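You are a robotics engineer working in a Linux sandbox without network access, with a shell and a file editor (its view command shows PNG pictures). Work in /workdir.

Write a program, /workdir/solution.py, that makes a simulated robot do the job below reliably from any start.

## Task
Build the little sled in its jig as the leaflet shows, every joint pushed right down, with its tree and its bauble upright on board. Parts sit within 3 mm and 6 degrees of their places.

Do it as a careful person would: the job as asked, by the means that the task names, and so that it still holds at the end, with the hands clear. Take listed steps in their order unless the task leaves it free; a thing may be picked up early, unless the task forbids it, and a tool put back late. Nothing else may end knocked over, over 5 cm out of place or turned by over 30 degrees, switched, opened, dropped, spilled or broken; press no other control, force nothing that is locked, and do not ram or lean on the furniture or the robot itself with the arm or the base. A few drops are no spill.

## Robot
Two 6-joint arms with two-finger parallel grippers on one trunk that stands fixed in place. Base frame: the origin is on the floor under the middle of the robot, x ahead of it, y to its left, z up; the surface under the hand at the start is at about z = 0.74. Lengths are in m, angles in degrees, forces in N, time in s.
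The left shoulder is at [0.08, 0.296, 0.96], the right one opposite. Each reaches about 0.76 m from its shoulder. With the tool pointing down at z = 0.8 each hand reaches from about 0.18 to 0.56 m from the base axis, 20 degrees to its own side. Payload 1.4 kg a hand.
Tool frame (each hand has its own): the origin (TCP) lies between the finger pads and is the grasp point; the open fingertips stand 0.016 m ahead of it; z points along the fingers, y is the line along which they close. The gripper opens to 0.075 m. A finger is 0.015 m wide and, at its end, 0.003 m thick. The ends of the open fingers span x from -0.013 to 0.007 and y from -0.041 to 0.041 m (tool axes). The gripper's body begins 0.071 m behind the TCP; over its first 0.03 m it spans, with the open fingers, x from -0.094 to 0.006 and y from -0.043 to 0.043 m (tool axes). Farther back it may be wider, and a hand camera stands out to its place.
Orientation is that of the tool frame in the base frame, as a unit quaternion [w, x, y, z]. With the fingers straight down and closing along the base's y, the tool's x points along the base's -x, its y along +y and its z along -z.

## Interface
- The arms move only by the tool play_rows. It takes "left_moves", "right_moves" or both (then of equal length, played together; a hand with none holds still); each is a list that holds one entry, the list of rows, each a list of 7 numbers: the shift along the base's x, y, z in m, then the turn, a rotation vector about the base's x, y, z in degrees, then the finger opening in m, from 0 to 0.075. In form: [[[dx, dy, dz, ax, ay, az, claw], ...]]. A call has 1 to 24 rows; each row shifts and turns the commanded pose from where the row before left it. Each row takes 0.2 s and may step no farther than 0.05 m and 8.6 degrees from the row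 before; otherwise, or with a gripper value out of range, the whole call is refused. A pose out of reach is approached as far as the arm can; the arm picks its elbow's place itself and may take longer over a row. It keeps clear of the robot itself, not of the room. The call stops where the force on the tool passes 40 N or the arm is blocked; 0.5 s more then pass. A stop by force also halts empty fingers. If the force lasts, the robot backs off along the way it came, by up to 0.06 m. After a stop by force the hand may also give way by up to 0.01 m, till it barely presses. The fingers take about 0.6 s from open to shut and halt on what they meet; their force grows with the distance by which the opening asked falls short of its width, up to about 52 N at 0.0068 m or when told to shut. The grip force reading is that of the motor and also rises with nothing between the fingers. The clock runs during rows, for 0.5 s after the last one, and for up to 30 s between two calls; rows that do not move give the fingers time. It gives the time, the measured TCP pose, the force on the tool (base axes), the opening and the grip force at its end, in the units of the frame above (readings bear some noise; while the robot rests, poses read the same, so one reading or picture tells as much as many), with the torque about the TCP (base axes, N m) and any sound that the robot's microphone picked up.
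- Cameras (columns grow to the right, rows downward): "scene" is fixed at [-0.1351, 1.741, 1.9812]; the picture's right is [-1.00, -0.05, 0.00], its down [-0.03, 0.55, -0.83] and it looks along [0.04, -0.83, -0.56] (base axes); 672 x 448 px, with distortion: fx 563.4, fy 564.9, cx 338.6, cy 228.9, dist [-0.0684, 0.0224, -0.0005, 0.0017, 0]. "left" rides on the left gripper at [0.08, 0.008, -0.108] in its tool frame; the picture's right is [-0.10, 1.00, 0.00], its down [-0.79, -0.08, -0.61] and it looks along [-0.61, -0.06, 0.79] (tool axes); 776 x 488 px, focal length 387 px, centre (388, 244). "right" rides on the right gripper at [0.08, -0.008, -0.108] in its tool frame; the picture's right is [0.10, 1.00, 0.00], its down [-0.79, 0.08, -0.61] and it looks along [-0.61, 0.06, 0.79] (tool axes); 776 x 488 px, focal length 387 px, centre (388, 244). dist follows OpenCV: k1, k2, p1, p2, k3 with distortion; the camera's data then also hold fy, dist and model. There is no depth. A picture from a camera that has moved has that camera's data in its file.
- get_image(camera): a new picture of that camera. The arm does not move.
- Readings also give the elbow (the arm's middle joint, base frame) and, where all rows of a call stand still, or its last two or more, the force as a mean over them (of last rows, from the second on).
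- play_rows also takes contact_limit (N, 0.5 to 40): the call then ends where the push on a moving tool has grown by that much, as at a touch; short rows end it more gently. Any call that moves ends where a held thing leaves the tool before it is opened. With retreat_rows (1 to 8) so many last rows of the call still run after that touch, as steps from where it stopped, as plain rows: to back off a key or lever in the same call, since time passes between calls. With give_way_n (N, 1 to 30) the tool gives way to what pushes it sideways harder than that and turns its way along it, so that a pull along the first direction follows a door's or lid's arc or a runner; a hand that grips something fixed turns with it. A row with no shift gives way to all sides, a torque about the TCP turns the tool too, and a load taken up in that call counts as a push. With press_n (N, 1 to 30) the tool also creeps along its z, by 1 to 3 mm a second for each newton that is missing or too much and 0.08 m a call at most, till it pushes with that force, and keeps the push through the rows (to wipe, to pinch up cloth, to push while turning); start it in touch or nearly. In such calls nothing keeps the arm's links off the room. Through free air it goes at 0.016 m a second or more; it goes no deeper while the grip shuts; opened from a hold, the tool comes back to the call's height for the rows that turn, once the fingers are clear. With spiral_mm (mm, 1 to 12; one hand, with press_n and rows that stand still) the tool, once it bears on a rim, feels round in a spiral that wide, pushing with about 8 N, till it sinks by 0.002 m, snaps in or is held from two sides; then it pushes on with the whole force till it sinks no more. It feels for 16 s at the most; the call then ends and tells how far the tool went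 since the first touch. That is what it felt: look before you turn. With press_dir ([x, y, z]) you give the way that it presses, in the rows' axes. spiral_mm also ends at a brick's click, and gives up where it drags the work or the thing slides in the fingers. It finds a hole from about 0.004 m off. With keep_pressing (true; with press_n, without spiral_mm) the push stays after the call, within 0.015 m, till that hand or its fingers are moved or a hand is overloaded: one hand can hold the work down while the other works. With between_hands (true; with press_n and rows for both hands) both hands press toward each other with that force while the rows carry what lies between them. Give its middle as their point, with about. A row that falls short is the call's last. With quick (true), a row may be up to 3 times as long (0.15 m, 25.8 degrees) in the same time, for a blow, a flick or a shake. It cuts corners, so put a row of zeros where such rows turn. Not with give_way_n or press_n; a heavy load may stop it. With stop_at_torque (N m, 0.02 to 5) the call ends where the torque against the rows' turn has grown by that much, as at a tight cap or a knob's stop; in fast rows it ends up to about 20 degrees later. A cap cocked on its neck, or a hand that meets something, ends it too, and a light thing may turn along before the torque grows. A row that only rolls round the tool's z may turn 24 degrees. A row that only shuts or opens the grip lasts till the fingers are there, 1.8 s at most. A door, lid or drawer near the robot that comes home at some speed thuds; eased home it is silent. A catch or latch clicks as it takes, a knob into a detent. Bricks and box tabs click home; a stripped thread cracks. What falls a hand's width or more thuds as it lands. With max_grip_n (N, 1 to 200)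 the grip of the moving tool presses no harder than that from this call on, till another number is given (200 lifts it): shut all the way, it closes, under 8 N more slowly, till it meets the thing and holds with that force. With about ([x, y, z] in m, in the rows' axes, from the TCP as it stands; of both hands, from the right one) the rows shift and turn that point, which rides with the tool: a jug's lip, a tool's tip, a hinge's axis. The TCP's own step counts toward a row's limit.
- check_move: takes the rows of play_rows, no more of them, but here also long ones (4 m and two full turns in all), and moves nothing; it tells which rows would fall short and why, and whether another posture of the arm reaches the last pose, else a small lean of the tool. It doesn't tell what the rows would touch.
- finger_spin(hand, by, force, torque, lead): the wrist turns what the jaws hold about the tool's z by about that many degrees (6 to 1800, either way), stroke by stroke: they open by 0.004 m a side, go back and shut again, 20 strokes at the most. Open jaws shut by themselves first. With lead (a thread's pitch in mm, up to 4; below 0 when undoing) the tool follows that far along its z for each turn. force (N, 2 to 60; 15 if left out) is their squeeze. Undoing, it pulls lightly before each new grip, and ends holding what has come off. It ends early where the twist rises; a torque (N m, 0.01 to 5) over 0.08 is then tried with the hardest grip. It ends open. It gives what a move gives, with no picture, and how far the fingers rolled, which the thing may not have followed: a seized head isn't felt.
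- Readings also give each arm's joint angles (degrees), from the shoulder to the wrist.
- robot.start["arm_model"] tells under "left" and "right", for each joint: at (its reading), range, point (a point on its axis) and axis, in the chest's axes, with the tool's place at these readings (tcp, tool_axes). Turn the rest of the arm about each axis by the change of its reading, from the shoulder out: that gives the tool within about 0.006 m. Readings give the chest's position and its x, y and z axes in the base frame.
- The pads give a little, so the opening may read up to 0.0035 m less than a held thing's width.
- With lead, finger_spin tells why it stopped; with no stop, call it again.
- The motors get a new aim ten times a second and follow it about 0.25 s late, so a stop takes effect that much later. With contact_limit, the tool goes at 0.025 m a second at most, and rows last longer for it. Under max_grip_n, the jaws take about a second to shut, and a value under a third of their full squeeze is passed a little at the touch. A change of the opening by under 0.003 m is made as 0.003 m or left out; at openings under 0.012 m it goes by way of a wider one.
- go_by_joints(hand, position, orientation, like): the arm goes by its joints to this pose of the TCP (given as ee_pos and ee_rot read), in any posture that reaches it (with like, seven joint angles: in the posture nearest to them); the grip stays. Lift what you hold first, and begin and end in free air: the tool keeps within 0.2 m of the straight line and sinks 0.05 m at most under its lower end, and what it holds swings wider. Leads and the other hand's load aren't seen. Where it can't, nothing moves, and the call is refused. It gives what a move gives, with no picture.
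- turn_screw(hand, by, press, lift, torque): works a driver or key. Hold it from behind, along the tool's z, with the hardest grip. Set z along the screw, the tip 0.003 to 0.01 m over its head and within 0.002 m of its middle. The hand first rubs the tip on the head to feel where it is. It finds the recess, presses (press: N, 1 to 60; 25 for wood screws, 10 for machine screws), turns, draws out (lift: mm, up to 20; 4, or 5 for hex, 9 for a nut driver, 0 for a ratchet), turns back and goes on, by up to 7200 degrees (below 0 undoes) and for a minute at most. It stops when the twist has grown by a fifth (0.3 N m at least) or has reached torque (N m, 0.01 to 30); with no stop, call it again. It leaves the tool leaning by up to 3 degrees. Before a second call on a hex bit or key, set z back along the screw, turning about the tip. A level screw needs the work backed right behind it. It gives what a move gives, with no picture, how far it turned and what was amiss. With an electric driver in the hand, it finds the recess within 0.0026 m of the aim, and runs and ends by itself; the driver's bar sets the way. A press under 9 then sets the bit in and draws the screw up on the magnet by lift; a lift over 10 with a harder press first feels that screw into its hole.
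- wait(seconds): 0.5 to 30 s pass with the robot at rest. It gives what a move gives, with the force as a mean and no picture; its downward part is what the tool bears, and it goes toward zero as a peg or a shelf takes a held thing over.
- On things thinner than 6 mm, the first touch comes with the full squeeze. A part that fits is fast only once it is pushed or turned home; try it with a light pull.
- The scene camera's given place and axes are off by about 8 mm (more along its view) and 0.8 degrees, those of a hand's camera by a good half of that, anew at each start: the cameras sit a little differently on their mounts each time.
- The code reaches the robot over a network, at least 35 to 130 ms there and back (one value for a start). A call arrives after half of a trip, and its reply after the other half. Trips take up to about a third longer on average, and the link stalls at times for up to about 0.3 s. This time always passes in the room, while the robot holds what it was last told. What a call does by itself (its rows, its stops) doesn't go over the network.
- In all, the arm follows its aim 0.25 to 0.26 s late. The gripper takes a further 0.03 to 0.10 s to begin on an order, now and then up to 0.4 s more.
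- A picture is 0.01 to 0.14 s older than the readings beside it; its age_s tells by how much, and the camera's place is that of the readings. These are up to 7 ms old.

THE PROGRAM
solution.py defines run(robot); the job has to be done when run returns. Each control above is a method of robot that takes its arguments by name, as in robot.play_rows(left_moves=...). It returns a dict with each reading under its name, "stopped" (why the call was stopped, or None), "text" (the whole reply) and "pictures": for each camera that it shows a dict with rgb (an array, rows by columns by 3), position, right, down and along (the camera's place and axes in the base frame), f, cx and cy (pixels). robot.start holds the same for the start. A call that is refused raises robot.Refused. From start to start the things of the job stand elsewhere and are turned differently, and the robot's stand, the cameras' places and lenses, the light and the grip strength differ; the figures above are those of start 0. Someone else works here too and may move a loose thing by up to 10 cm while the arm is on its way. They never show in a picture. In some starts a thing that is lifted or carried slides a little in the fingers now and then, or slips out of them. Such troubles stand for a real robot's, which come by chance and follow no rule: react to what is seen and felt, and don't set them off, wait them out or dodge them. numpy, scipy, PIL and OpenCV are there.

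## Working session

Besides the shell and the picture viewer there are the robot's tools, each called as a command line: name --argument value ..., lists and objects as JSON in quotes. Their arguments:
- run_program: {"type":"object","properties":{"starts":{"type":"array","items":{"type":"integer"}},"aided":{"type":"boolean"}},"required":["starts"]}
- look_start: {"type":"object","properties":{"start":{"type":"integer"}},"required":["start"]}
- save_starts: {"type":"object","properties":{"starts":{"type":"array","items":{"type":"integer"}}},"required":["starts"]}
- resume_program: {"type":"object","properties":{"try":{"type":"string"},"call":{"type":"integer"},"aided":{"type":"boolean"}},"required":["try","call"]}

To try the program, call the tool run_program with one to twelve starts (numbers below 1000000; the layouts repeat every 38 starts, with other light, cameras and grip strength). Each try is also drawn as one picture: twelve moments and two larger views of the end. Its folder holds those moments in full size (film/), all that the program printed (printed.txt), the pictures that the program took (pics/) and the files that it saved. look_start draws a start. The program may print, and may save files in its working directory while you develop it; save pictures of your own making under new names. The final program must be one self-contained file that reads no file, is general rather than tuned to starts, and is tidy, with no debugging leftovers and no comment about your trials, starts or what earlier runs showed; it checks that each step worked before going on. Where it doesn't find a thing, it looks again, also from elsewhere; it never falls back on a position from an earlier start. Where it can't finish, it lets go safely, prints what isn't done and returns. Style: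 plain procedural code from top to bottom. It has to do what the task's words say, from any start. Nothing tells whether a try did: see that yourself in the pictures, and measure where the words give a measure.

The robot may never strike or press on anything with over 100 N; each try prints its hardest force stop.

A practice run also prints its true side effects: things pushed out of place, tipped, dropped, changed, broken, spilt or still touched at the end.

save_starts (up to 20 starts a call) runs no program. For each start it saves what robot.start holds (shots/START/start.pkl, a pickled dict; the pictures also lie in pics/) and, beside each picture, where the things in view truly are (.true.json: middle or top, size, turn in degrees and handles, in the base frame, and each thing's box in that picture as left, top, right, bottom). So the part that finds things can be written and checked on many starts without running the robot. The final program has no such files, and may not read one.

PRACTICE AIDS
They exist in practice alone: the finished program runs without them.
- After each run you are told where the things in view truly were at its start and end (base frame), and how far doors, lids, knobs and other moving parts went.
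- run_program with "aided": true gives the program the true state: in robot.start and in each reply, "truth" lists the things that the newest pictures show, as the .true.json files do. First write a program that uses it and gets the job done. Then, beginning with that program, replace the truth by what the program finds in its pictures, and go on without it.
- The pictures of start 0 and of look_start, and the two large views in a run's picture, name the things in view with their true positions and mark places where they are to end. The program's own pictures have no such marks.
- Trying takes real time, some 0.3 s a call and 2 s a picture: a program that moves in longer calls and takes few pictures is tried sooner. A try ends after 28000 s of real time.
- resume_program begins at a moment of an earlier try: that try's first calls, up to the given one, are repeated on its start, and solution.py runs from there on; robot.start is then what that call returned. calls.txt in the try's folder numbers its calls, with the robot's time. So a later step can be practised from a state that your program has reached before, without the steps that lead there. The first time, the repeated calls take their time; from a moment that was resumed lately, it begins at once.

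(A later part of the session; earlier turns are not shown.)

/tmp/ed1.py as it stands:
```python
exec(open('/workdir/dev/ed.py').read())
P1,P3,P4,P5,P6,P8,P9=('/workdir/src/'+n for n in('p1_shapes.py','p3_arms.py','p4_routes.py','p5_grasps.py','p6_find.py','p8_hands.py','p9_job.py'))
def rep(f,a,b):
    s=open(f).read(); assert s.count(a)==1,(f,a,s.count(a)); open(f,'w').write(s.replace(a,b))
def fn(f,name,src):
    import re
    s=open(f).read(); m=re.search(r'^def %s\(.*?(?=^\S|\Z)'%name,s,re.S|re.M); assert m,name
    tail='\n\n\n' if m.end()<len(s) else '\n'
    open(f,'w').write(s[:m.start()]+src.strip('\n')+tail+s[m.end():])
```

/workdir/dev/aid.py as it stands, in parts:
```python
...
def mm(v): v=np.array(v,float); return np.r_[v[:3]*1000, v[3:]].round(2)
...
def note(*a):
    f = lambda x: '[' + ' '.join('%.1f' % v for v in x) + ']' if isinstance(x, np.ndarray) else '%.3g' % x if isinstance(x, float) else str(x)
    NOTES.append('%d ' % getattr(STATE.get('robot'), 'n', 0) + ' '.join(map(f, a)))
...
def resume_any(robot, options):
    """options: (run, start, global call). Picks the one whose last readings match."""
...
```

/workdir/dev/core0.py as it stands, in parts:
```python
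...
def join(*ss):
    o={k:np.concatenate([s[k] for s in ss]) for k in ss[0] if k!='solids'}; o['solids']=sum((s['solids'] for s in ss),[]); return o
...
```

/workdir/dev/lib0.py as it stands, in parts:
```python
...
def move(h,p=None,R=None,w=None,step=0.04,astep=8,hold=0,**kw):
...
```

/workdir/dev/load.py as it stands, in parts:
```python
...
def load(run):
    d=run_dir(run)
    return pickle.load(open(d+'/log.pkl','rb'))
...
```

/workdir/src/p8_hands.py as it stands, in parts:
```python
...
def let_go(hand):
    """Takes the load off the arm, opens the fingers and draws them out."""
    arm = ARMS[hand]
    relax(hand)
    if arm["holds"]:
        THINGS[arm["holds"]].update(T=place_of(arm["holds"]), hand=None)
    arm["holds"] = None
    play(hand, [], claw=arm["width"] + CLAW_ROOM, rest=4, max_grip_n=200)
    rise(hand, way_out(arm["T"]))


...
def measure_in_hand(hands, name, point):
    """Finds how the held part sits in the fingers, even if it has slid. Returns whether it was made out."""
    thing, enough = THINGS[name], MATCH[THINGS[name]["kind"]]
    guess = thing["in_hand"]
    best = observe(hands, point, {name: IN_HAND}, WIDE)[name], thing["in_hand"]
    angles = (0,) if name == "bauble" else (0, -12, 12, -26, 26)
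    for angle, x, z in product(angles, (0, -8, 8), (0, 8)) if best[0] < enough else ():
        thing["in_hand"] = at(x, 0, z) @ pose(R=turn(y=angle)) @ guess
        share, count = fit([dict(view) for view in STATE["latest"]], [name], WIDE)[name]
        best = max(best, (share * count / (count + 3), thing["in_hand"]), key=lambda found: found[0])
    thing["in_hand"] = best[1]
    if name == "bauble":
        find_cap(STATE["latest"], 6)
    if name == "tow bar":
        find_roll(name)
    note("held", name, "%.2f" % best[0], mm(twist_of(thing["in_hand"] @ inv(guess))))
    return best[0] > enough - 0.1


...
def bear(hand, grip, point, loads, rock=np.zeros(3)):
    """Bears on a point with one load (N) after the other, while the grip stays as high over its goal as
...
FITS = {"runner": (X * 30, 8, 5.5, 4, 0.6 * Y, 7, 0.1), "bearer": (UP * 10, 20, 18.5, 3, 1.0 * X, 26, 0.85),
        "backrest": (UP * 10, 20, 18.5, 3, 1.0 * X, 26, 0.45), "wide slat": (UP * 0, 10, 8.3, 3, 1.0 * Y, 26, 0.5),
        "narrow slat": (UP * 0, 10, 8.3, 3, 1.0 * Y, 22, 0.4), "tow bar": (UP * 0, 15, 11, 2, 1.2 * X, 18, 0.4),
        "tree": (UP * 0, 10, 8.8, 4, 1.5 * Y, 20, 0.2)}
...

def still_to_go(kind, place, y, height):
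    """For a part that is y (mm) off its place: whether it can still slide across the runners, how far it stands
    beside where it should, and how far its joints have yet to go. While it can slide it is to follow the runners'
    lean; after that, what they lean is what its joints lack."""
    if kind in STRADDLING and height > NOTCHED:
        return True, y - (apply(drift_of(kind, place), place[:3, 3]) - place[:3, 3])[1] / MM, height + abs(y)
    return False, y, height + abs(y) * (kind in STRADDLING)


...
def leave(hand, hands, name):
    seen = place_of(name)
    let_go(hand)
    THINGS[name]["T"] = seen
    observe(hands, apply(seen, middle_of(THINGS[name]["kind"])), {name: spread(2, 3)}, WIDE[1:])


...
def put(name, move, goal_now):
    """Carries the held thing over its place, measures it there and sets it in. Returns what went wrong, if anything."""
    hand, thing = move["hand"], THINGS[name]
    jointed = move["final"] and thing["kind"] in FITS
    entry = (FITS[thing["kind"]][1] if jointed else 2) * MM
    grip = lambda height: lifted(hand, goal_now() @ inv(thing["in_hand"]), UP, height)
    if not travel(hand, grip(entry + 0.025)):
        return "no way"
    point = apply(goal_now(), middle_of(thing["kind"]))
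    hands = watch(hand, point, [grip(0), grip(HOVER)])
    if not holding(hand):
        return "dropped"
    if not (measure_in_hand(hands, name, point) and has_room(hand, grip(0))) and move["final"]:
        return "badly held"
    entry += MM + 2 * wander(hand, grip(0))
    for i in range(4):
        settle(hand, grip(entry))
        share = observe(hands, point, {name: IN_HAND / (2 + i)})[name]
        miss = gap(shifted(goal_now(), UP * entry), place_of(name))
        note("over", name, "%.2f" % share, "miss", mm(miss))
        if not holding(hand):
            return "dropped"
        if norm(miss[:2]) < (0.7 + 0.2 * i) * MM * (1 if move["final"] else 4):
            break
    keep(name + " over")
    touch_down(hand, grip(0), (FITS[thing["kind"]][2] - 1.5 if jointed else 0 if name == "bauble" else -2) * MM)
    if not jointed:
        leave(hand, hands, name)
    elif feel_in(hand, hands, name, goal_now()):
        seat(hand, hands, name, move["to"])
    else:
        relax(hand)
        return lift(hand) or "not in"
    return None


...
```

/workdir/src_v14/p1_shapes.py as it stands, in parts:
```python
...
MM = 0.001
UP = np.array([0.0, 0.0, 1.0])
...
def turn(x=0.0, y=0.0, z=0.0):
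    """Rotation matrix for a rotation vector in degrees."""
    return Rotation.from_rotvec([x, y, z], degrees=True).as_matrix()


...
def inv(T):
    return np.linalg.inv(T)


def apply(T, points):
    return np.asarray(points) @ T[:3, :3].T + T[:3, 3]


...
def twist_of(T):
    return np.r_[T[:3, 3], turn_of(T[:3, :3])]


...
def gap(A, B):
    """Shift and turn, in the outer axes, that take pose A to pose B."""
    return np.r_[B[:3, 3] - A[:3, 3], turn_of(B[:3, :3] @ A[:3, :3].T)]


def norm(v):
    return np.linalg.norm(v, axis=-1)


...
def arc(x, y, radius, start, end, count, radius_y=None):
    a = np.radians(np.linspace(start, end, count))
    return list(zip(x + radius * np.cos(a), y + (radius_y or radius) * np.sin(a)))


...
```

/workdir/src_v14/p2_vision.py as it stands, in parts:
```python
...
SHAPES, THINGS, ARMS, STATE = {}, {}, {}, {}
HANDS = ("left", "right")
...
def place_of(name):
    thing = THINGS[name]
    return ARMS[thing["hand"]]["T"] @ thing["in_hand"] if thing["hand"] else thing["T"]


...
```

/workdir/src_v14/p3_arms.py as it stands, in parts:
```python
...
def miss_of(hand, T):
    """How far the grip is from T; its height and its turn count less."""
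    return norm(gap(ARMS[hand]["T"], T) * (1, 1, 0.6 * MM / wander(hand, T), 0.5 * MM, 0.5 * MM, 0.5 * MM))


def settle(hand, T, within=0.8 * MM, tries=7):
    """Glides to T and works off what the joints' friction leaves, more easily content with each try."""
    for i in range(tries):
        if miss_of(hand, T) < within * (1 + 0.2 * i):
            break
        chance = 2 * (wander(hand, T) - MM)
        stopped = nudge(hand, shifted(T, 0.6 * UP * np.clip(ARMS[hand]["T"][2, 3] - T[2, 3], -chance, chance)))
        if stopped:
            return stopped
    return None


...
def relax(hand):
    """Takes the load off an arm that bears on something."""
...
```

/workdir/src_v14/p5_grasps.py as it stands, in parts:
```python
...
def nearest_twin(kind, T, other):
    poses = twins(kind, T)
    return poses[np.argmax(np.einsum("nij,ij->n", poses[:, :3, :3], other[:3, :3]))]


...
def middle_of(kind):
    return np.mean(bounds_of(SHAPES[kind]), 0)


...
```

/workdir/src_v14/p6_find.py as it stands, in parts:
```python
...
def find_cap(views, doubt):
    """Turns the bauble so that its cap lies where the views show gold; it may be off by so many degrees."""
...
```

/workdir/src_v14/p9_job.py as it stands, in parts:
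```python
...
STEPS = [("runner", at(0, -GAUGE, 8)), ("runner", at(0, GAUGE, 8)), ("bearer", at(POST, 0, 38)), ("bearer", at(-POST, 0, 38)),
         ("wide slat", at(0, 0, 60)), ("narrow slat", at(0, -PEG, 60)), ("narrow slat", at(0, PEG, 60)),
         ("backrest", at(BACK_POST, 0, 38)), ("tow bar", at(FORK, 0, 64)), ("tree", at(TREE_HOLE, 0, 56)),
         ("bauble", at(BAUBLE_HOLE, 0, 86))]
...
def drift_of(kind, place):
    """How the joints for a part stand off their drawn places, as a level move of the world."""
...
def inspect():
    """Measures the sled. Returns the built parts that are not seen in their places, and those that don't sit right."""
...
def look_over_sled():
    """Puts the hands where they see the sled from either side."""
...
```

View /tmp/v.jpg

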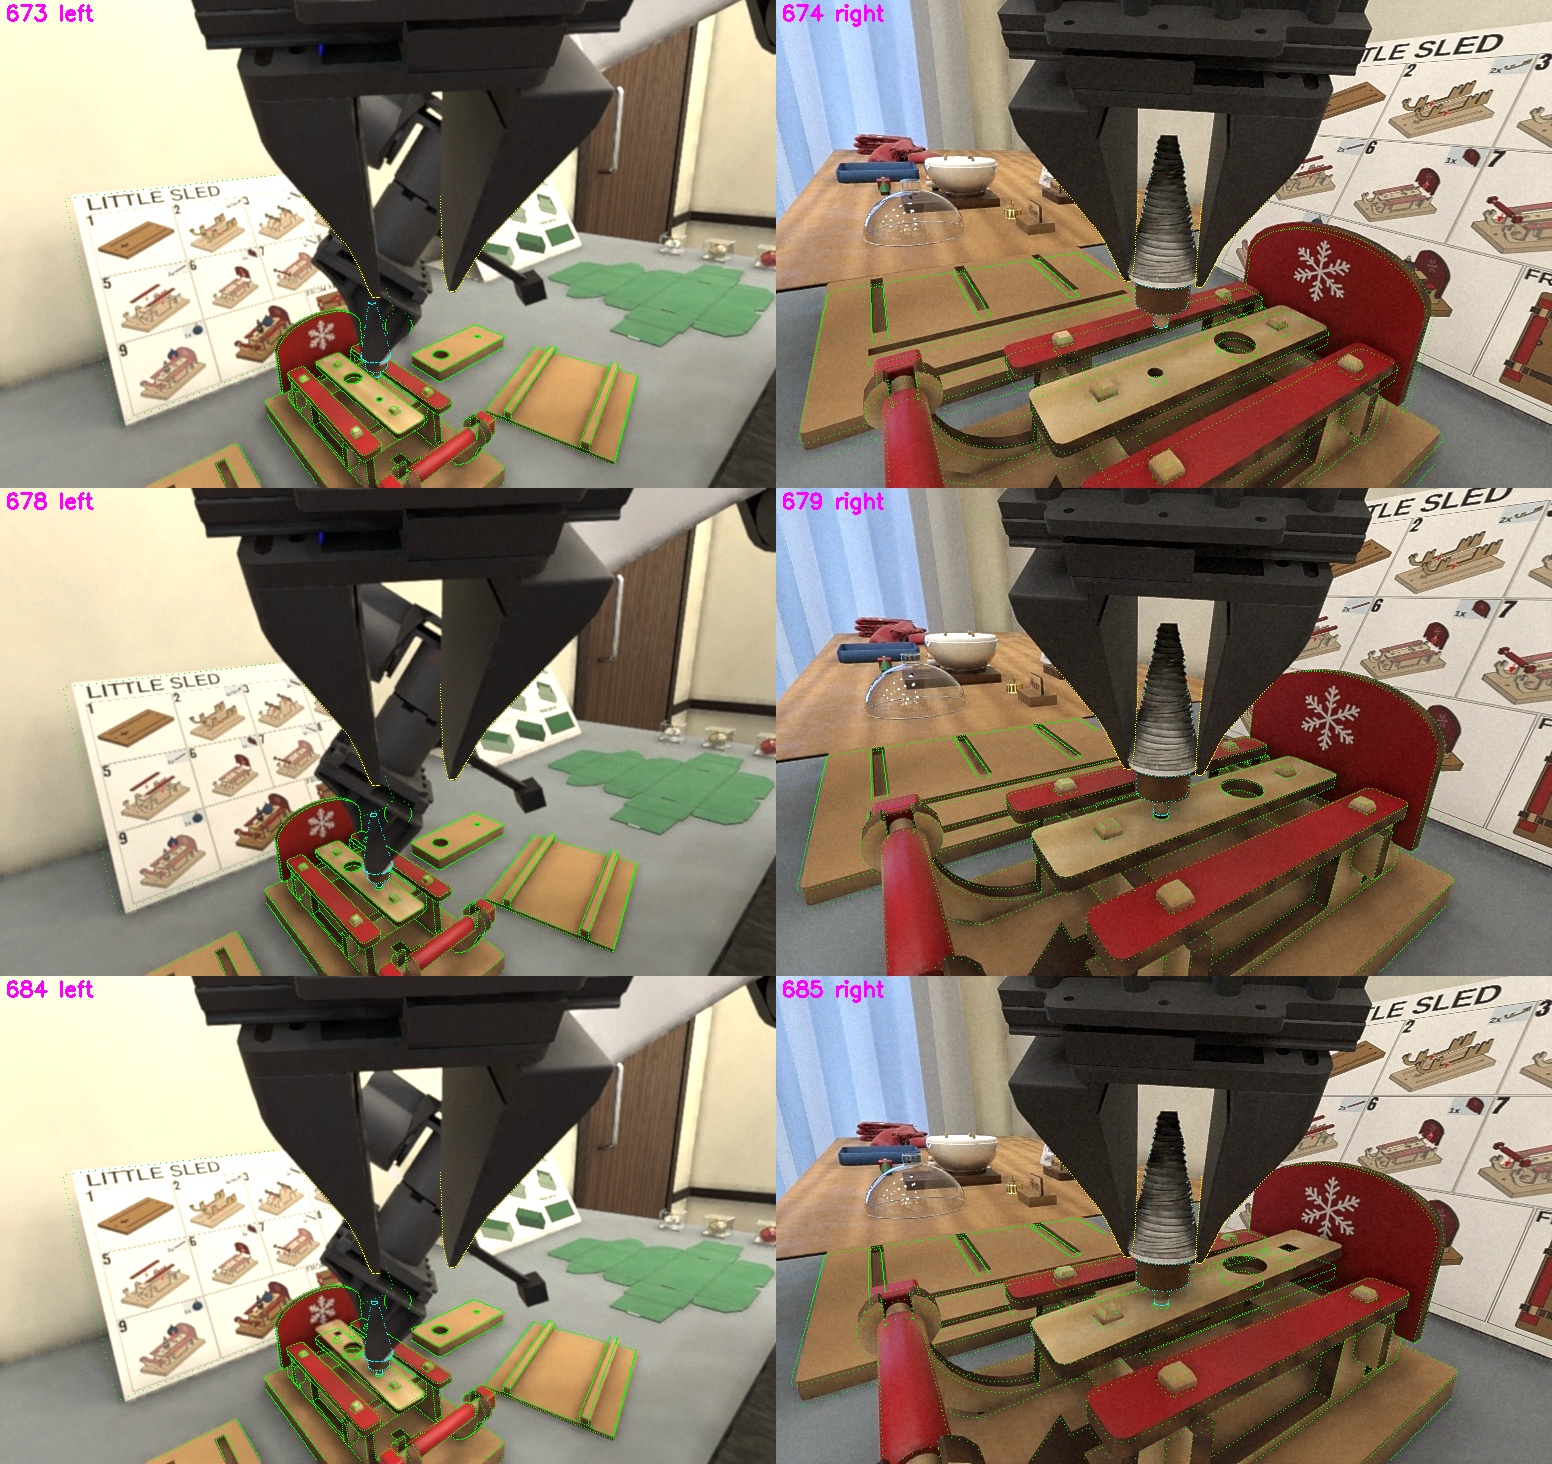

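```bash
cd /workdir; cat > /tmp/e.py <<'E'
exec(open('/tmp/ed1.py').read())
rep(P3,'''def settle(hand, T, within=0.8 * MM, tries=7):
    """Glides to T and works off what the joints' friction leaves, more easily content with each try."""
    for i in range(tries):
        if miss_of(hand, T) < within * (1 + 0.2 * i):''','''def settle(hand, T, within=0.8 * MM, floor=-np.inf):
    """Glides to T and works off what the joints' friction leaves, more easily content with each try.
    It gives up once the grip has dipped under the floor's height."""
    for i in range(7):
        if miss_of(hand, T) < within * (1 + 0.2 * i) or i and ARMS[hand]["T"][2, 3] < floor:''')
rep(P8,'''    entry = (FITS[thing["kind"]][1] if jointed else 2) * MM
''','''    entry, found = np.array(FITS[thing["kind"]][1:3] if jointed else (2, -np.inf)) * MM
''')
rep(P8,'''        settle(hand, grip(entry))
''','''        settle(hand, grip(entry), floor=grip(0)[2, 3] + found)
''')
rep(P8,'''        if norm(miss[:2]) < (0.7 + 0.2 * i) * MM * (1 if move["final"] else 4):
''','''        dipped_in = entry + miss[2] < found
        if norm(miss[:2]) < (2.5 if dipped_in else 0.7 + 0.2 * i) * MM * (1 if move["final"] else 4):
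''')
E
python3 /tmp/e.py; grep -n "settle(" src/*.py; grep -n "def find_cap" -A32 src/p6_find.py; for r in runs/05[345]_*; do echo $r; awk '/bauble plan/{p=1} p&&/held bauble|over bauble| down |bauble plan/{print "   ",$0} p&&/ sled /{match($0,/be\([^)]*\)/); print "    meas",substr($0,RSTART,RLENGTH)} p&&/ true /{match($0,/be\([^)]*\)/); print "    TRUE",substr($0,RSTART,RLENGTH)}' $r/notes.txt | grep "meas\|TRUE" | tr '\n' ' ' | sed 's/  */ /g'; echo; done
```

```text
src/p3_arms.py:219:def settle(hand, T, within=0.8 * MM, floor=-np.inf):
src/p8_hands.py:157:        if any(settle(hand, grip(out), (1.8 if out else 1.1) * MM) for out in outs):
src/p8_hands.py:349:        settle(hand, over(2 * MM + 2.5 * wander(hand, over(0))))
src/p8_hands.py:418:        settle(hand, grip(entry), floor=grip(0)[2, 3] + found)
239:def find_cap(views, doubt):
240-    """Turns the bauble so that its cap lies where the views show gold; it may be off by so many degrees."""
241-    thing, T, ways = THINGS["bauble"], place_of("bauble"), unit(np.random.default_rng(0).normal(size=(100000, 3)))
242-    (axis, centre), ways = T[:3, 2:].T, ways[ways[:, 2] > -0.6]
243-    angles, sd, thing["sd"] = np.degrees(np.arccos((ways @ axis).clip(-1, 1))), thing["sd"], FIXED
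244-    total = -0.5 * (angles / doubt) ** 2
245-    for view in views:
246-        view = {**study(view), "prior": np.diag(spread(1.5, 0) ** 2)}
247-        fit([view], ["bauble"] * (view["hand"] != thing["hand"]))
248-        ball, P = (apply(inv(camera_of(view)), points) for points in (centre, centre + ways * CAP_REACH[:, None, None]))
249-        scale = view["f"] * MM / max(ball[2], 0.1)
250-        brush = cv2.getStructuringElement(cv2.MORPH_ELLIPSE, (2 * int(3 * scale) + 1,) * 2)
251-        gold = cv2.morphologyEx(view["colours"][GOLDEN], cv2.MORPH_CLOSE, brush) / np.float32(255)
252-        v, u, seen = sample(view, P)
253-        seen &= (((P - ball) * P).sum(-1) < 0) | (norm(np.cross(ball, unit(P))) > BALL * MM)
254-        likely = 100 * (cv2.GaussianBlur(gold, (0, 0), 5 * scale)[v, u] - 0.1) * seen
255-        total += (likely - (np.arange(-2, 3)[:, None] * 0.9) ** 2 / 2).max(0)
256-    best = total.argmax()
257-    T = pose(centre, turn(*unit(np.cross(axis, ways[best])) * angles[best]) @ T[:3, :3])
258-    thing.update({"in_hand": inv(ARMS[thing["hand"]]["T"]) @ T} if thing["hand"] else {"T": T}, sd=sd)
259-
260-
261-def judge(name, kind, T, views, sd, stages=NEAR):
262-    """Fits one guess and says how good it is, from 0 to 1; the views stay as they were."""
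263-    near = [dict(view) for view in best_views(views, apply(T, middle_of(kind)), 4)]
264-    add_thing(name, kind, T, sd)
265-    share, count = fit(near, [name], FINE if kind == "bauble" else stages)[name] if near else (0, 0)
266-    if kind == "bauble":
267-        find_cap(near, 90)
268-    thing = THINGS.pop(name)
269-    bad = overlapping(kind, thing["T"][None], 150, -0.5 * MM)[0]
270-    colour = colour_score(thing["shape"], thing["T"][None], near, 100)[0] if near else 0
271-    return share * count / (count + 10) * ramp(colour, 0.1, 0.45) * (not bad), thing["T"]
runs/053_start114
 meas be(0.5 1.3 0.2 3.4 -2.2 0.0|0.3) TRUE be(0.0 1.0 0.5|4) 
runs/053_start121
 meas be(0.1 1.2 -0.0 3.4 0.8 0.0|0.3) TRUE be(0.0 0.0 -0.5|5) 
runs/053_start123

runs/053_start124

runs/053_start126
 meas be(0.3 -0.4 0.1 0.2 3.2 0.0|0.3) TRUE be(1.0 0.0 0.5|4) 
runs/053_start150
 meas be(0.9 -1.1 0.1 0.9 1.4 0.0|0.3) TRUE be(0.0 -1.0 0.5|2) meas be(1.3 -3.4 -0.1 -7.8 2.2 0.0|0.3) TRUE be(1.0 1.0 0.5|2) meas be(1.2 -2.2 0.1 2.8 -1.7 0.0|0.3) TRUE be(0.0 -2.0 0.5|3) meas be(1.1 -0.1 0.2 0.5 0.3 -0.0|0.3) TRUE be(1.0 0.0 0.5|2) 
runs/054_start114
 meas be(-0.0 0.8 0.1 0.1 -2.1 -0.0|0.3) TRUE be(-1.0 1.0 0.5|3) 
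runs/054_start123
 meas be(0.1 0.1 0.2 -0.3 -3.8 -0.0|0.3) TRUE be(-1.0 1.0 -0.5|3) 
runs/054_start124
 meas be(0.8 0.7 -0.0 3.4 -3.1 -0.0|0.3) TRUE be(-0.0 0.0 -0.5|3) meas be(1.2 0.1 0.0 0.8 -0.9 -0.0|0.3) TRUE be(-0.0 0.0 -0.5|2) 
runs/054_start150
 meas be(0.6 0.2 0.0 0.5 -1.3 0.0|0.4) TRUE be(0.0 0.0 -0.5|1) 
runs/054_start153
 meas be(-1.0 -0.0 0.2 2.9 1.5 0.0|0.3) TRUE be(-1.0 -1.0 0.5|5) 
runs/054_start158
 meas be(-0.8 0.6 0.2 4.8 3.6 -0.0|0.3) TRUE be(-0.0 0.0 0.5|2) meas be(-0.8 0.8 0.2 1.1 2.7 0.0|0.3) TRUE be(-0.0 1.0 0.5|2) 
runs/055_start167
 meas be(-0.3 -0.2 0.1 -2.4 0.6 0.0|0.3) TRUE be(-0.0 0.0 -0.5|3) 
runs/055_start168
 meas be(0.6 -0.4 0.1 1.2 -6.2 -0.0|0.3) TRUE be(-1.0 -1.0 -0.5|7) meas be(0.6 -0.2 0.0 -0.7 3.6 -0.0|0.3) TRUE be(1.0 0.0 -0.5|5) 
runs/055_start169
 meas be(-0.7 -0.3 0.2 -0.9 1.6 0.0|0.3) TRUE be(-0.0 0.0 -0.5|3) 
runs/055_start170
 meas be(0.1 0.3 -0.0 0.9 1.4 0.0|0.4) TRUE be(-0.0 0.0 -0.5|1) 
runs/055_start171
 meas be(0.7 -2.8 0.1 -19.4 6.6 -0.0|0.3) TRUE be(1.0 -5.0 8.5|4) meas be(0.7 -3.1 -0.1 -30.4 6.6 -0.0|0.3) TRUE be(1.0 -5.0 8.5|4) meas be(0.9 -3.3 0.1 -13.2 4.0 -0.0|0.3) TRUE be(1.0 -5.0 8.5|4) meas be(0.8 -2.6 -0.1 -20.5 7.0 -0.0|0.3) TRUE be(1.0 -5.0 8.5|4) meas be(0.5 -2.2 -0.2 -24.9 8.4 0.0|0.3) TRUE be(1.0 -5.0 8.5|4) 
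runs/055_start172
 meas be(0.1 0.2 -0.1 -2.2 2.2 0.0|0.3) TRUE be(1.0 0.0 0.5|5) 
runs/055_start173
 meas be(0.1 0.4 0.1 1.8 -2.7 0.0|0.4) TRUE be(-1.0 0.0 -0.5|4) 
runs/055_start174
 meas be(-0.0 0.3 0.1 2.5 0.5 0.0|0.3) TRUE be(0.0 0.0 0.5|2) 
```

```bash
cd /workdir; cat > /tmp/d.py <<'E'
import pickle,glob,re
for r in sorted(glob.glob('/workdir/runs/05[345]_*')):
    N=open(r+'/notes.txt').read().splitlines()
    k=[i for i,l in enumerate(N) if 'bauble plan' in l]
    if not k: continue
    L=pickle.load(open(r+'/log.pkl','rb')); tilt={}; last=None
    for e in L:
        t=e.get('r',{}).get('truth')
        if t:
            for x in (t['things'] if isinstance(t,dict) else t):
                if x['name']=='small bauble': last=x.get('tilt')
        if e.get('n'): tilt[e['n']]=last
    out=[]
    for l in N[k[0]-1:]:
        w=l.split(); n=int(w[0])
        if w[1] in('cap','width','held','over','down','true') or w[2]=='plan':
            v=re.findall(r'\[([^\]]*)\]',l)
            s=''
            if w[1] in('cap','held','over'): s='(%s)'%','.join(v[-1].split()[3:5 if w[1]!='held' else 6])
            if w[2]=='plan': s=w[3][2]+w[4][0]+v[-1].split()[4] if v else ''
            out.append('%s%s=%s'%(w[1][:2],s,tilt.get(n)))
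    print(r[-12:],' '.join(out))
E
python3 /tmp/d.py; grep -n "CAP_REACH" src/*.py | head -3; grep -n "GOLDEN" src/*.py | head; grep -n "^def study" -A28 src/p6_find.py
```

```text
053_start114 ca(-0.0,-0.9)=0 barT-49.5=0 wi=6 he(-3.5,0.0,4.1)=6 ov(-0.2,0.2)=2 ov(-0.2,0.3)=2 do=1 tr=4
053_start121 ca(-0.1,-0.9)=0 barT-49.5=0 wi=3 he(-0.1,-1.3,0.2)=3 ov(-0.1,0.3)=3 ov(-0.2,-0.1)=3 do=3 tr=5
053_start126 ca(0.3,-1.4)=0 barT-39.6=0 wi=1 he(-0.7,-3.7,0.5)=1 ov(-0.1,-0.0)=3 ov(-0.3,0.7)=4 ov(-0.2,-0.0)=4 ov(-0.2,0.0)=4 do=3 tr=4
053_start150 ca(-0.0,-0.9)=0 balT-19.5=0 wi=0 he(-0.7,-2.9,0.2)=0 ov(-0.2,0.1)=3 ov(0.0,-0.1)=3 do=2 tr=2 do=2 tr=2 wi=2 tr=3 wi=3 tr=2
054_start114 ca(-0.1,-0.9)=0 barT-49.5=0 wi=0 he(0.3,-2.5,-0.3)=1 ov(-0.2,-0.2)=3 do=2 tr=3
054_start123 ca(98.4,12.4)=121 barT-54.0=121 wi=121 he(0.5,21.1,-1.1)=27 he(0.0,-0.1,0.0)=84 ov(-0.2,-0.1)=83 do=84 ca(76.8,42.5)=84 barT-55.0=84 wi=84 he(1.2,-0.1,-1.8)=5 ov(-0.3,0.0)=4 ov(-0.1,0.4)=3 ov(-0.3,0.1)=4 ov(-0.3,0.1)=3 do=3 tr=3
054_start124 ca(0.5,0.3)=0 barT-39.6=0 wi=2 he(-1.0,0.6,0.8)=2 ov(0.3,-0.4)=2 ov(0.0,-0.3)=2 ov(-0.2,0.3)=2 do=2 tr=3 ca(4.5,1.5)=3 balT-14.4=3 wi=2 he(-0.4,-4.3,0.1)=4 ov(-0.1,-0.2)=0 do=1 tr=2
054_start150 ca(-1.3,-0.1)=0 balT-19.5=0 wi=0 he(0.2,0.2,-0.1)=0 ov(-0.0,-0.2)=0 do=1 tr=1
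054_start153 ca(-0.2,0.4)=0 barT-29.7=0 wi=1 he(-0.6,-0.5,0.4)=1 ov(-0.3,-0.1)=1 ov(-0.3,0.1)=1 ov(-0.3,0.1)=1 ov(0.1,-0.1)=1 do=1 tr=5
054_start158 ca(0.1,-1.0)=0 balT-29.7=0 wi=0 he(0.4,-2.5,-0.2)=0 ov(-0.1,-0.4)=2 ov(-0.1,-0.3)=2 do=2 tr=2 ca(4.9,1.4)=2 balT-14.7=2 wi=3 he(1.4,-3.9,-0.4)=3 ov(0.2,-0.0)=2 ov(0.1,0.3)=3 do=2 tr=2
055_start167 ca(-0.1,-0.9)=0 barT-34.6=0 wi=1 he(0.8,-2.2,-0.6)=1 ov(0.1,0.1)=2 ov(-0.0,0.1)=2 do=2 tr=3
055_start168 ca(0.7,-1.0)=0 barT-39.6=0 wi=1 he(0.6,-0.4,-0.5)=1 ov(-0.3,0.0)=0 ov(-0.1,0.1)=0 do=1 tr=7 ca(1.4,-4.4)=7 balT-9.8=7 wi=7 he(1.4,3.2,-0.2)=3 ov(0.2,0.2)=5 ov(0.2,0.2)=5 do=6 tr=5
055_start169 ca(0.8,1.4)=0 barT-29.3=0 wi=0 he(-0.1,-1.7,0.1)=1 ov(-0.1,0.1)=2 do=2 tr=3
055_start170 ca(0.6,0.3)=0 barT-29.3=0 wi=0 he(-0.2,0.0,0.1)=0 ov(0.5,-0.5)=1 ov(0.2,-0.5)=1 do=0 tr=1
055_start171 ca(-0.1,-0.9)=0 balT-5.0=0 wi=1 he(1.1,-3.3,-0.1)=1 ov(-0.3,-0.5)=3 ov(-0.3,-0.7)=2 ov(-0.3,-0.9)=2 do=3 tr=4 tr=4 tr=4 tr=4 tr=4
055_start172 ca(-0.4,-1.4)=0 barT-39.6=0 wi=0 he(-0.4,0.5,0.4)=1 ov(-0.1,-0.3)=1 ov(-0.2,-0.2)=1 ov(0.0,0.0)=0 do=1 tr=5
055_start173 ca(2.9,8.9)=0 barT-44.9=0 wi=1 he(3.9,-0.3,-3.9)=8 ov(-0.4,-0.1)=4 do=4 tr=4
055_start174 ca(0.6,0.3)=0 barT-39.6=0 wi=1 he(0.4,-0.7,-0.4)=1 ov(0.1,-0.4)=0 do=1 tr=2
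src/p6_find.py:18:FAIR, CAP_REACH = 0.72, np.arange(23, 28) * MM
src/p6_find.py:248:        ball, P = (apply(inv(camera_of(view)), points) for points in (centre, centre + ways * CAP_REACH[:, None, None]))
src/p6_find.py:6:WOODEN, REDDISH, BLUISH, WHITE, GOLDEN, BARE = range(6)
src/p6_find.py:7:COLOUR_OF = np.array([WOODEN, WOODEN, WOODEN, WOODEN, REDDISH, WHITE, GOLDEN, BARE, WHITE])
src/p6_find.py:251:        gold = cv2.morphologyEx(view["colours"][GOLDEN], cv2.MORPH_CLOSE, brush) / np.float32(255)
39:def study(view):
40-    """Adds to a view how much each pixel has of each colour, and its distance from edges of each direction."""
41-    if "colours" in view:
42-        return view
43-    logs, arm = np.log(cv2.GaussianBlur(view["rgb"], (0, 0), 0.8) + np.float32(8)), ARMS[view["hand"]]
44-    v, u, seen = sample(view, apply(inv(camera_of(view)), table_grid(0.005, (0.25, -0.4), (0.65, 0.45))))
45-    grey = logs[v[seen], u[seen]]
46-    grey = grey[(abs(grey[:, 0] - grey[:, 2] + 0.1) < 0.3) & (abs(grey[:, 0] - grey[:, 1]) < 0.2) & (grey[:, 1] > 4)]
47-    if len(grey) > 200 or "grey" not in arm:
48-        arm["grey"] = np.median(grey, 0) if len(grey) else np.full(3, 4.8)
49-    r, g, b = np.moveaxis(logs - arm["grey"], -1, 0)
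50-    red, dull = ramp(r - g, 0.55, 0.8), 1 - ramp(np.maximum(abs(r - b), abs(r - g) * 2), 0.12, 0.25)
51-    weight = (dull * (abs(g) < 0.3)).astype(np.float32)
52-    light = g - cv2.blur(g.astype(np.float32) * weight, (91, 91)) / (cv2.blur(weight, (91, 91)) + 0.02)
53-    view["colours"] = (255 * np.array([
54-        ramp(r - b, 0.15, 0.35) * ramp(g - b, 0.03, 0.15) * (1 - red), red, ramp(b - r, 0.1, 0.35),
55-        ramp(2 * light + r - g, 0.08, 0.3) * (1 - ramp(abs(r - b), 0.3, 0.45)),
56-        ramp(2 * g - b - r, 0.14, 0.24) * ramp(g - b, 0.28, 0.4) * ramp(r - g, 0.05, 0.1),
57-        dull * ramp(light, -0.5, -0.3) * (1 - ramp(light, 0.15, 0.3))])).astype(np.uint8)
58-    if "leaflet" in THINGS:
59-        outline = apply(inv(camera_of(view)) @ THINGS["leaflet"]["T"], SHAPES["leaflet"]["point"] * 1.04 - X * 6 * MM)
60-        outline = pixels(view, outline[outline[:, 2] > 0.03]).astype(np.int32)
61-        if len(outline) > 2:
62-            cv2.fillConvexPoly(view["colours"][WHITE], cv2.convexHull(outline), 50)
63-    dx, dy = (cv2.Sobel(view["smooth"] * 400, cv2.CV_32F, *order) for order in ((1, 0), (0, 1)))
64-    channel = np.argmax(dx ** 2 + dy ** 2, -1)[..., None]
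65-    dx, dy = (np.take_along_axis(d, channel, -1)[..., 0] for d in (dx, dy))
66-    edge = (cv2.Canny(dx.astype(np.int16), dy.astype(np.int16), 25, 55, L2gradient=True) > 0) & view["free"]
67-    direction = np.arctan2(dx, -dy) / np.pi * 8
```

```bash
cd /workdir; for r in runs/05[345]_*; do echo -n "${r:5} "; awk '/bauble plan/{p=1} p&&/over bauble/{o=$6" "$7" "$8} p&&/ down /{printf "over %s down %s %s %s n=%s ",o,$3,$4,$5,$9} p&&/ true /{match($0,/be\([^)]*\)/); printf "%s | ",substr($0,RSTART,RLENGTH)}' $r/notes.txt | cut -c1-150; echo; done | grep down; grep -n "BAUBLE_HOLE\|BALL\b" src/p1_shapes.py | head; python3 - <<'E'
import pickle,numpy as np
for run,a in (('055_start168',0),('055_start172',0),('054_start153',0)):
    N=open('/workdir/runs/%s/notes.txt'%run).read().splitlines(); k=[i for i,l in enumerate(N) if 'bauble plan' in l][0]
    n=[int(l.split()[0]) for l in N[k:] if ' down ' in l][0]
    for e in pickle.load(open('/workdir/runs/%s/log.pkl'%run,'rb')):
        if n-2<=e.get('n',0)<=n+5 and e['call']=='play_rows':
            t=e['r']['truth']; b=[x for x in (t['things'] if isinstance(t,dict) else t) if x['name']=='small bauble'][0]
            print(run,e['n'],b['centre'],b['tilt'],e['r']['right_ee_pos'],e['r']['right_width'],e['r']['right_contact_force'])
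E
```

```text
053_start114 over [-0.4 -0.3 -2.5 down [-0.5 0.9 0.8 n=3 be(0.0 1.0 0.5|4) | 
053_start121 over [0.1 -0.4 -0.6 down [0.8 0.8 1.1 n=6 be(0.0 0.0 -0.5|5) | 
053_start126 over [0.1 -1.1 -1.4 down [0.3 -0.1 0.2 n=4 be(1.0 0.0 0.5|4) | 
053_start150 over [0.5 0.5 -1.2 down [1.5 0.4 0.8 n=5 be(0.0 -1.0 0.5|2) | over [0.5 0.5 -1.2 down [1.7 -0.3 2.0 n=4 be(1.0 1.0 0.5|2) | be(0.0 -2.0 0.5|3) | be(1.
054_start114 over [-0.3 -0.1 0.6 down [0.8 0.1 1.5 n=6 be(-1.0 1.0 0.5|3) | 
054_start123 over [-0.2 0.2 -0.1 down [0.1 0.3 0.9 n=4 over [0.9 -1.0 -0.5 down [-1.3 -0.1 0.7 n=1 be(-1.0 1.0 -0.5|3) | 
054_start124 over [0.2 -0.1 -1.1 down [0.2 1.0 -0.1 n=2 be(-0.0 0.0 -0.5|3) | over [-0.1 0.2 1.9 down [-0.2 -1.2 -0.2 n=4 be(-0.0 0.0 -0.5|2) | 
054_start150 over [0.1 0.5 1.8 down [0.3 -0.0 0.1 n=5 be(0.0 0.0 -0.5|1) | 
054_start153 over [-0.7 1.2 0.3 down [0.7 0.9 1.6 n=5 be(-1.0 -1.0 0.5|5) | 
054_start158 over [0.4 0.7 0.6 down [0.4 -0.5 1.3 n=4 be(-0.0 0.0 0.5|2) | over [0.1 0.2 0.7 down [0.5 -0.2 0.4 n=4 be(-0.0 1.0 0.5|2) | 
055_start167 over [0.7 0.5 0.8 down [-0.3 -0.4 0.8 n=4 be(-0.0 0.0 -0.5|3) | 
055_start168 over [0.4 0.7 0.7 down [1.4 -0.1 0.7 n=5 be(-1.0 -1.0 -0.5|7) | over [-0.8 -0.2 0.7 down [-1.0 0.0 -1.1 n=4 be(1.0 0.0 -0.5|5) | 
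055_start169 over [0.3 -0.5 -0.5 down [-0.7 -0.1 0.8 n=3 be(-0.0 0.0 -0.5|3) | 
055_start170 over [0.5 -0.2 -0.4 down [-0.0 0.3 0.3 n=3 be(-0.0 0.0 -0.5|1) | 
055_start171 over [-0.0 0.5 1.9 down [0.1 0.2 6.8 n=3 be(1.0 -5.0 8.5|4) | be(1.0 -5.0 8.5|4) | be(1.0 -5.0 8.5|4) | be(1.0 -5.0 8.5|4) | be(1.0 -5.0 8.5|4) | 
055_start172 over [0.6 0.2 1.1 down [-0.6 -1.1 0.9 n=2 be(1.0 0.0 0.5|5) | 
055_start173 over [-0.5 0.1 -2.4 down [-0.1 -0.2 -0.3 n=2 be(-1.0 0.0 -0.5|4) | 
055_start174 over [0.2 -0.1 -0.1 down [-0.3 -0.2 0.1 n=2 be(0.0 0.0 0.5|2) | 
191:TREE_HOLE, BAUBLE_HOLE, BALL = -28.0, 20.0, 22.5
226:    for z in np.arange(-BALL, BALL, 5):
227:        shape["solids"].append(solid([disc(0, 0, np.sqrt(BALL ** 2 - (z + 2.5) ** 2) - 0.8)], z, z + 5))
229:    return {**shape, "ball": 0.965 * BALL * MM}
263:        "wide slat": slat_shape(32, PLY, [disc(TREE_HOLE, 0, 3.2), disc(BAUBLE_HOLE, 0, 10.3)]),
055_start168 883 [0.49, 0.128, 0.837] 0 [0.4876, 0.131, 0.8363] 0.044 [0.1, -0.7, -0.4]
055_start168 884 [0.491, 0.129, 0.836] 0 [0.4886, 0.1327, 0.836] 0.044 [-0.3, -0.5, 1.4]
055_start168 885 [0.491, 0.129, 0.836] 1 [0.4893, 0.1317, 0.8354] 0.044 [1.3, 1.3, 1.2]
055_start168 886 [0.492, 0.13, 0.838] 1 [0.4905, 0.1327, 0.8371] 0.044 [-1.3, -1.0, 0.2]
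055_start168 887 [0.489, 0.129, 0.835] 7 [0.4905, 0.1321, 0.836] 0.056 [-1.0, -0.8, 0.0]
055_start168 888 [0.489, 0.129, 0.835] 7 [0.4896, 0.1318, 0.8378] 0.056 [-0.5, -0.4, -0.2]
055_start168 889 [0.489, 0.129, 0.835] 7 [0.4902, 0.1319, 0.8755] 0.056 [-3.4, -5.8, -1.1]
055_start172 947 [0.491, 0.13, 0.843] 0 [0.4879, 0.131, 0.841] 0.0439 [-0.3, 0.1, 0.2]
055_start172 948 [0.489, 0.128, 0.837] 1 [0.4868, 0.1292, 0.8346] 0.0439 [1.7, 2.5, -0.2]
055_start172 949 [0.49, 0.129, 0.837] 0 [0.4871, 0.1299, 0.8353] 0.0439 [-1.3, -1.7, -1.1]
055_start172 950 [0.491, 0.13, 0.836] 5 [0.4872, 0.1298, 0.8353] 0.0558 [-1.3, -1.9, 0.4]
055_start172 951 [0.491, 0.13, 0.836] 5 [0.4872, 0.1298, 0.8392] 0.0558 [-1.5, -1.2, -0.2]
055_start172 952 [0.491, 0.13, 0.836] 5 [0.4876, 0.1294, 0.8748] 0.0558 [-0.2, -0.4, -0.4]
054_start153 770 [0.437, 0.08, 0.837] 1 [0.4353, 0.0814, 0.8356] 0.0439 [1.1, 1.1, -0.9]
054_start153 771 [0.437, 0.081, 0.837] 1 [0.4355, 0.0814, 0.8351] 0.0439 [0.6, 1.4, 1.1]
054_start153 772 [0.437, 0.081, 0.837] 1 [0.4354, 0.0813, 0.835] 0.0439 [0.1, 1.2, 1.7]
054_start153 773 [0.438, 0.081, 0.837] 1 [0.4359, 0.0819, 0.8346] 0.0439 [0.1, 0.4, 1.1]
054_start153 774 [0.439, 0.079, 0.836] 5 [0.4357, 0.0817, 0.833] 0.0559 [-0.1, 0.6, 0.6]
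054_start153 775 [0.439, 0.079, 0.836] 5 [0.4349, 0.0807, 0.8365] 0.0559 [-2.8, -4.8, -0.2]
054_start153 776 [0.439, 0.079, 0.836] 5 [0.4359, 0.0813, 0.8691] 0.0559 [1.0, 1.6, -0.9]
```

```bash
cd /workdir; grep -n "^def arc" -A4 src/p1_shapes.py; cat > /tmp/e.py <<'E'
exec(open('/tmp/ed1.py').read())
rep(P8,'''    """Takes the load off the arm, opens the fingers and draws them out."""
    arm = ARMS[hand]
    relax(hand)
''','''    """Takes the load off the arm, opens the fingers and draws them out. The bauble stays lightly pressed
    into its seat till it is free."""
    arm = ARMS[hand]
    if arm["holds"] != "bauble":
        relax(hand)
''')
rep(P8,'''def still_to_go(''','''def nestle(hand, grip, centre):
    """Stirs the held bauble into the middle of its hole; let go off the middle, it would roll in and lean."""
    stirs = np.array(arc(0, 0, 1, 0, 720, 16)) * np.linspace(2.2, 0.8, 17)[:, None]
    bear(hand, grip, centre, [-2 * UP, *[np.r_[side, -3] for side in stirs], -3 * UP, -2 * UP, -1.2 * UP])


def still_to_go(''')
rep(P8,'''    if not jointed:
        leave(''','''    if name == "bauble":
        nestle(hand, grip(0), point)
    if not jointed:
        leave(''')
rep(P8,'''    if name == "bauble":
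        find_cap(STATE["latest"], 6)
''','''    if name == "bauble":
        find_cap(STATE["latest"], 6)
        pitch = twist_of(thing["in_hand"] @ inv(guess))[4]
        thing["in_hand"][:3, :3] = turn(y=-np.clip(pitch, -1, 2) if False else -np.clip(pitch, -2.2, 1)) @ thing["in_hand"][:3, :3]
'''.replace('-np.clip(pitch, -1, 2) if False else ',''))
E
python3 /tmp/e.py; cat > exp/e31.py <<'E'
def go(robot):
    resume_any(robot, [(55,168,885),(55,172,949),(54,153,773)])
    hand=THINGS['bauble']['hand']; name='bauble'; place=dict(STEPS)['bauble']
    goal=drift_of(name,place)@nearest_twin(name,place,place_of(name)); grip=goal@inv(THINGS[name]['in_hand'])
    nestle(hand,grip,apply(goal,middle_of(name))); note('nestled',mm(gap(grip,ARMS[hand]['T'])))
    leave(hand,HANDS,name); STATE['built'][name]=place
    look_over_sled(); inspect(); note('FIN')
E
python3 build.py dev/aid.py exp/e31.py; python3 -c "
exec(open('/workdir/dev/load.py').read()); print(middle_of('bauble'), len(arc(0,0,1,0,720,16)))"
```

```text
100:def arc(x, y, radius, start, end, count, radius_y=None):
101-    a = np.radians(np.linspace(start, end, count))
102-    return list(zip(x + radius * np.cos(a), y + (radius_y or radius) * np.sin(a)))
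103-
104-
2478 lines
undefined: []
unused: 
[0.      0.      0.00925] 16
```

resume_program --try "055_start168" --call 885 --aided true

```text
start 168: the program crashed; ended at 911 s after 1 calls; force stops 0; side effects: sledge bauble is still touched; picture: runs/058_start168/film.png
truly, at the start (base frame, m): sled runner middle [0.448, 0.308, 0.778], turned -88.0 degrees; sled runner middle [0.449, 0.263, 0.778], turned -88.0 degrees; cross bearer middle [0.302, 0.091, 0.756], turned 134.0 degrees; cross bearer middle [0.528, 0.212, 0.756], turned 8.0 degrees; backrest middle [0.519, 0.393, 0.784], turned -88.0 degrees; narrow slat middle [0.348, -0.059, 0.756], turned -69.0 degrees; narrow slat middle [0.39, -0.171, 0.756], turned -69.0 degrees; wide slat middle [0.369, -0.115, 0.756], turned -69.0 degrees; tow bar middle [0.623, 0.016, 0.748], turned 88.0 degrees; small bauble middle [0.589, -0.096, 0.772], turned 43.0 degrees; mini yarn tree middle [0.525, -0.174, 0.777], turned -89.0 degrees; slat rest middle [0.369, -0.115, 0.746], turned -69.0 degrees; ornament rack middle [0.522, -0.07, 0.748], turned -90.0 degrees; clear dome middle [0.387, 0.63, 0.777], turned -90.0 degrees; green mailer left inner wall middle [0.375, -0.326, 0.741], turned to -0.0 degrees (shut 90.0, open 0.0); green mailer left wall top middle [0.375, -0.36, 0.741], turned to -0.0 degrees (shut 90.0, open 0.0)
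truly, at the end (base frame, m): sled runner middle [0.457, 0.169, 0.782], turned -90.0 degrees; sled runner middle [0.457, 0.09, 0.782], turned -90.0 degrees; cross bearer middle [0.417, 0.13, 0.794], turned 90.0 degrees; cross bearer middle [0.522, 0.13, 0.794], turned 90.0 degrees; backrest middle [0.559, 0.129, 0.818], turned -90.0 degrees; narrow slat middle [0.47, 0.088, 0.803], turned -90.0 degrees; narrow slat middle [0.47, 0.172, 0.803], turned -90.0 degrees; wide slat middle [0.47, 0.129, 0.803], turned -90.0 degrees; tow bar middle [0.354, 0.13, 0.804], turned 90.0 degrees; small bauble middle [0.491, 0.129, 0.836], turned 43.0 degrees; mini yarn tree middle [0.442, 0.129, 0.834], turned -111.0 degrees; ornament rack middle [0.522, -0.07, 0.748], turned -90.0 degrees; slotted rack middle [0.456, 0.348, 0.745], turned -88.0 degrees; leaflet middle [0.781, 0.13, 0.873], turned -90.0 degrees; slat rest middle [0.369, -0.115, 0.746], turned -69.0 degrees; clear dome middle [0.387, 0.63, 0.777], turned -90.0 degrees
truly, parts that move: green mailer left inner wall turns from 90 (shut) to 0 (open) degrees: -0 at the start, -0 to -0 on the way, -0 at the end; green mailer left wall top turns from 90 (shut) to 0 (open) degrees: -0 at the start, -0 to -0 on the way, -0 at the end; green mailer left front ear turns from 90 (shut) to 0 (open) degrees: -0 at the start, -0 to -0 on the way, -0 at the end; green mailer left outer wall turns from 90 (shut) to 0 (open) degrees: -0 at the start, -0 to -0 on the way, -0 at the end; green mailer front wall turns from 90 (shut) to 0 (open) degrees: -0 at the start, -0 to -0 on the way, -0 at the end; green mailer left back ear turns from 90 (shut) to 0 (open) degrees: 0 at the start, 0 to 0 on the way, 0 at the end; green mailer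 left lid wing turns from 90 (shut) to 0 (open) degrees: 0 at the start, 0 to 0 on the way, 0 at the end
resumed (55, 168) 885 miss 0.0004
Traceback (most recent call last):
  File "solution.py", line 2407, in run
    try: go(robot)
         ~~^^^^^^^
  File "solution.py", line 2476, in go
    nestle(hand,grip,apply(goal,middle_of(name))); note('nestled',mm(gap(grip,ARMS[hand]['T'])))
    ~~~~~~^^^^^^^^^^^^^^^^^^^^^^^^^^^^^^^^^^^^^^^
  File "solution.py", line 1927, in nestle
    stirs = np.array(arc(0, 0, 1, 0, 720, 16)) * np.linspace(2.2, 0.8, 17)[:, None]
            ~~~~~~~~~~~~~~~~~~~~~~~~~~~~~~~~~~~^~~~~~~~~~~~~~~~~~~~~~~~~~~~~~~~~~~~
ValueError: operands could not be broadcast together with shapes (16,2) (17,1)
```

resume_program --try "055_start172" --call 949 --aided true

```text
start 172: the program crashed; ended at 1000 s after 1 calls; force stops 0; side effects: sledge bauble is still touched; picture: runs/059_start172/film.png
truly, at the start (base frame, m): sled runner middle [0.417, 0.307, 0.778], turned -89.0 degrees; sled runner middle [0.418, 0.262, 0.778], turned -89.0 degrees; cross bearer middle [0.271, 0.25, 0.756], turned 82.0 degrees; cross bearer middle [0.613, 0.242, 0.756], turned -52.0 degrees; backrest middle [0.491, 0.39, 0.784], turned -89.0 degrees; narrow slat middle [0.359, -0.038, 0.756], turned -76.0 degrees; narrow slat middle [0.388, -0.155, 0.756], turned -76.0 degrees; wide slat middle [0.373, -0.096, 0.756], turned -76.0 degrees; tow bar middle [0.514, 0.037, 0.748], turned 9.0 degrees; small bauble middle [0.623, -0.037, 0.772], turned -145.0 degrees; mini yarn tree middle [0.647, -0.137, 0.777], turned 70.0 degrees; green mailer left front ear middle [0.305, -0.413, 0.741], turned to -0.0 degrees (shut 90.0, open 0.0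); green mailer left outer wall middle [0.375, -0.395, 0.741], turned to -0.0 degrees (shut 90.0, open 0.0); green mailer left wall top middle [0.375, -0.36, 0.741], turned to -0.0 degrees (shut 90.0, open 0.0); green mailer left inner wall middle [0.375, -0.326, 0.741], turned to -0.0 degrees (shut 90.0, open 0.0); green mailer front wall middle [0.303, -0.53, 0.741], turned to -0.0 degrees (shut 90.0, open 0.0)
truly, at the end (base frame, m): sled runner middle [0.457, 0.17, 0.782], turned -90.0 degrees; sled runner middle [0.457, 0.09, 0.782], turned -90.0 degrees; cross bearer middle [0.418, 0.13, 0.794], turned 90.0 degrees; cross bearer middle [0.523, 0.13, 0.794], turned -90.0 degrees; backrest middle [0.56, 0.13, 0.818], turned -90.0 degrees; narrow slat middle [0.47, 0.088, 0.804], turned -90.0 degrees; narrow slat middle [0.47, 0.172, 0.803], turned -90.0 degrees; wide slat middle [0.47, 0.13, 0.803], turned -90.0 degrees; tow bar middle [0.354, 0.131, 0.804], turned -90.0 degrees; small bauble middle [0.49, 0.129, 0.837], turned -145.0 degrees; mini yarn tree middle [0.443, 0.129, 0.834], turned 110.0 degrees; ornament rack middle [0.522, -0.07, 0.748], turned -90.0 degrees; slotted rack middle [0.427, 0.348, 0.745], turned -89.0 degrees; slat rest middle [0.373, -0.096, 0.746], turned -76.0 degrees; leaflet middle [0.769, 0.125, 0.873], turned -90.0 degrees; clear dome middle [0.387, 0.63, 0.777], turned -90.0 degrees
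truly, parts that move: green mailer left front ear turns from 90 (shut) to 0 (open) degrees: -0 at the start, -0 to -0 on the way, -0 at the end; green mailer left outer wall turns from 90 (shut) to 0 (open) degrees: -0 at the start, -0 to -0 on the way, -0 at the end; green mailer left wall top turns from 90 (shut) to 0 (open) degrees: -0 at the start, -0 to -0 on the way, -0 at the end; green mailer left inner wall turns from 90 (shut) to 0 (open) degrees: -0 at the start, -0 to -0 on the way, -0 at the end; green mailer front wall turns from 90 (shut) to 0 (open) degrees: -0 at the start, -0 to -0 on the way, -0 at the end; green mailer left back ear turns from 90 (shut) to 0 (open) degrees: 0 at the start, 0 to 0 on the way, 0 at the end
resumed (55, 172) 949 miss 0.0003
Traceback (most recent call last):
  File "solution.py", line 2407, in run
    try: go(robot)
         ~~^^^^^^^
  File "solution.py", line 2476, in go
    nestle(hand,grip,apply(goal,middle_of(name))); note('nestled',mm(gap(grip,ARMS[hand]['T'])))
    ~~~~~~^^^^^^^^^^^^^^^^^^^^^^^^^^^^^^^^^^^^^^^
  File "solution.py", line 1927, in nestle
    stirs = np.array(arc(0, 0, 1, 0, 720, 16)) * np.linspace(2.2, 0.8, 17)[:, None]
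            ~~~~~~~~~~~~~~~~~~~~~~~~~~~~~~~~~~~^~~~~~~~~~~~~~~~~~~~~~~~~~~~~~~~~~~~
ValueError: operands could not be broadcast together with shapes (16,2) (17,1)
```

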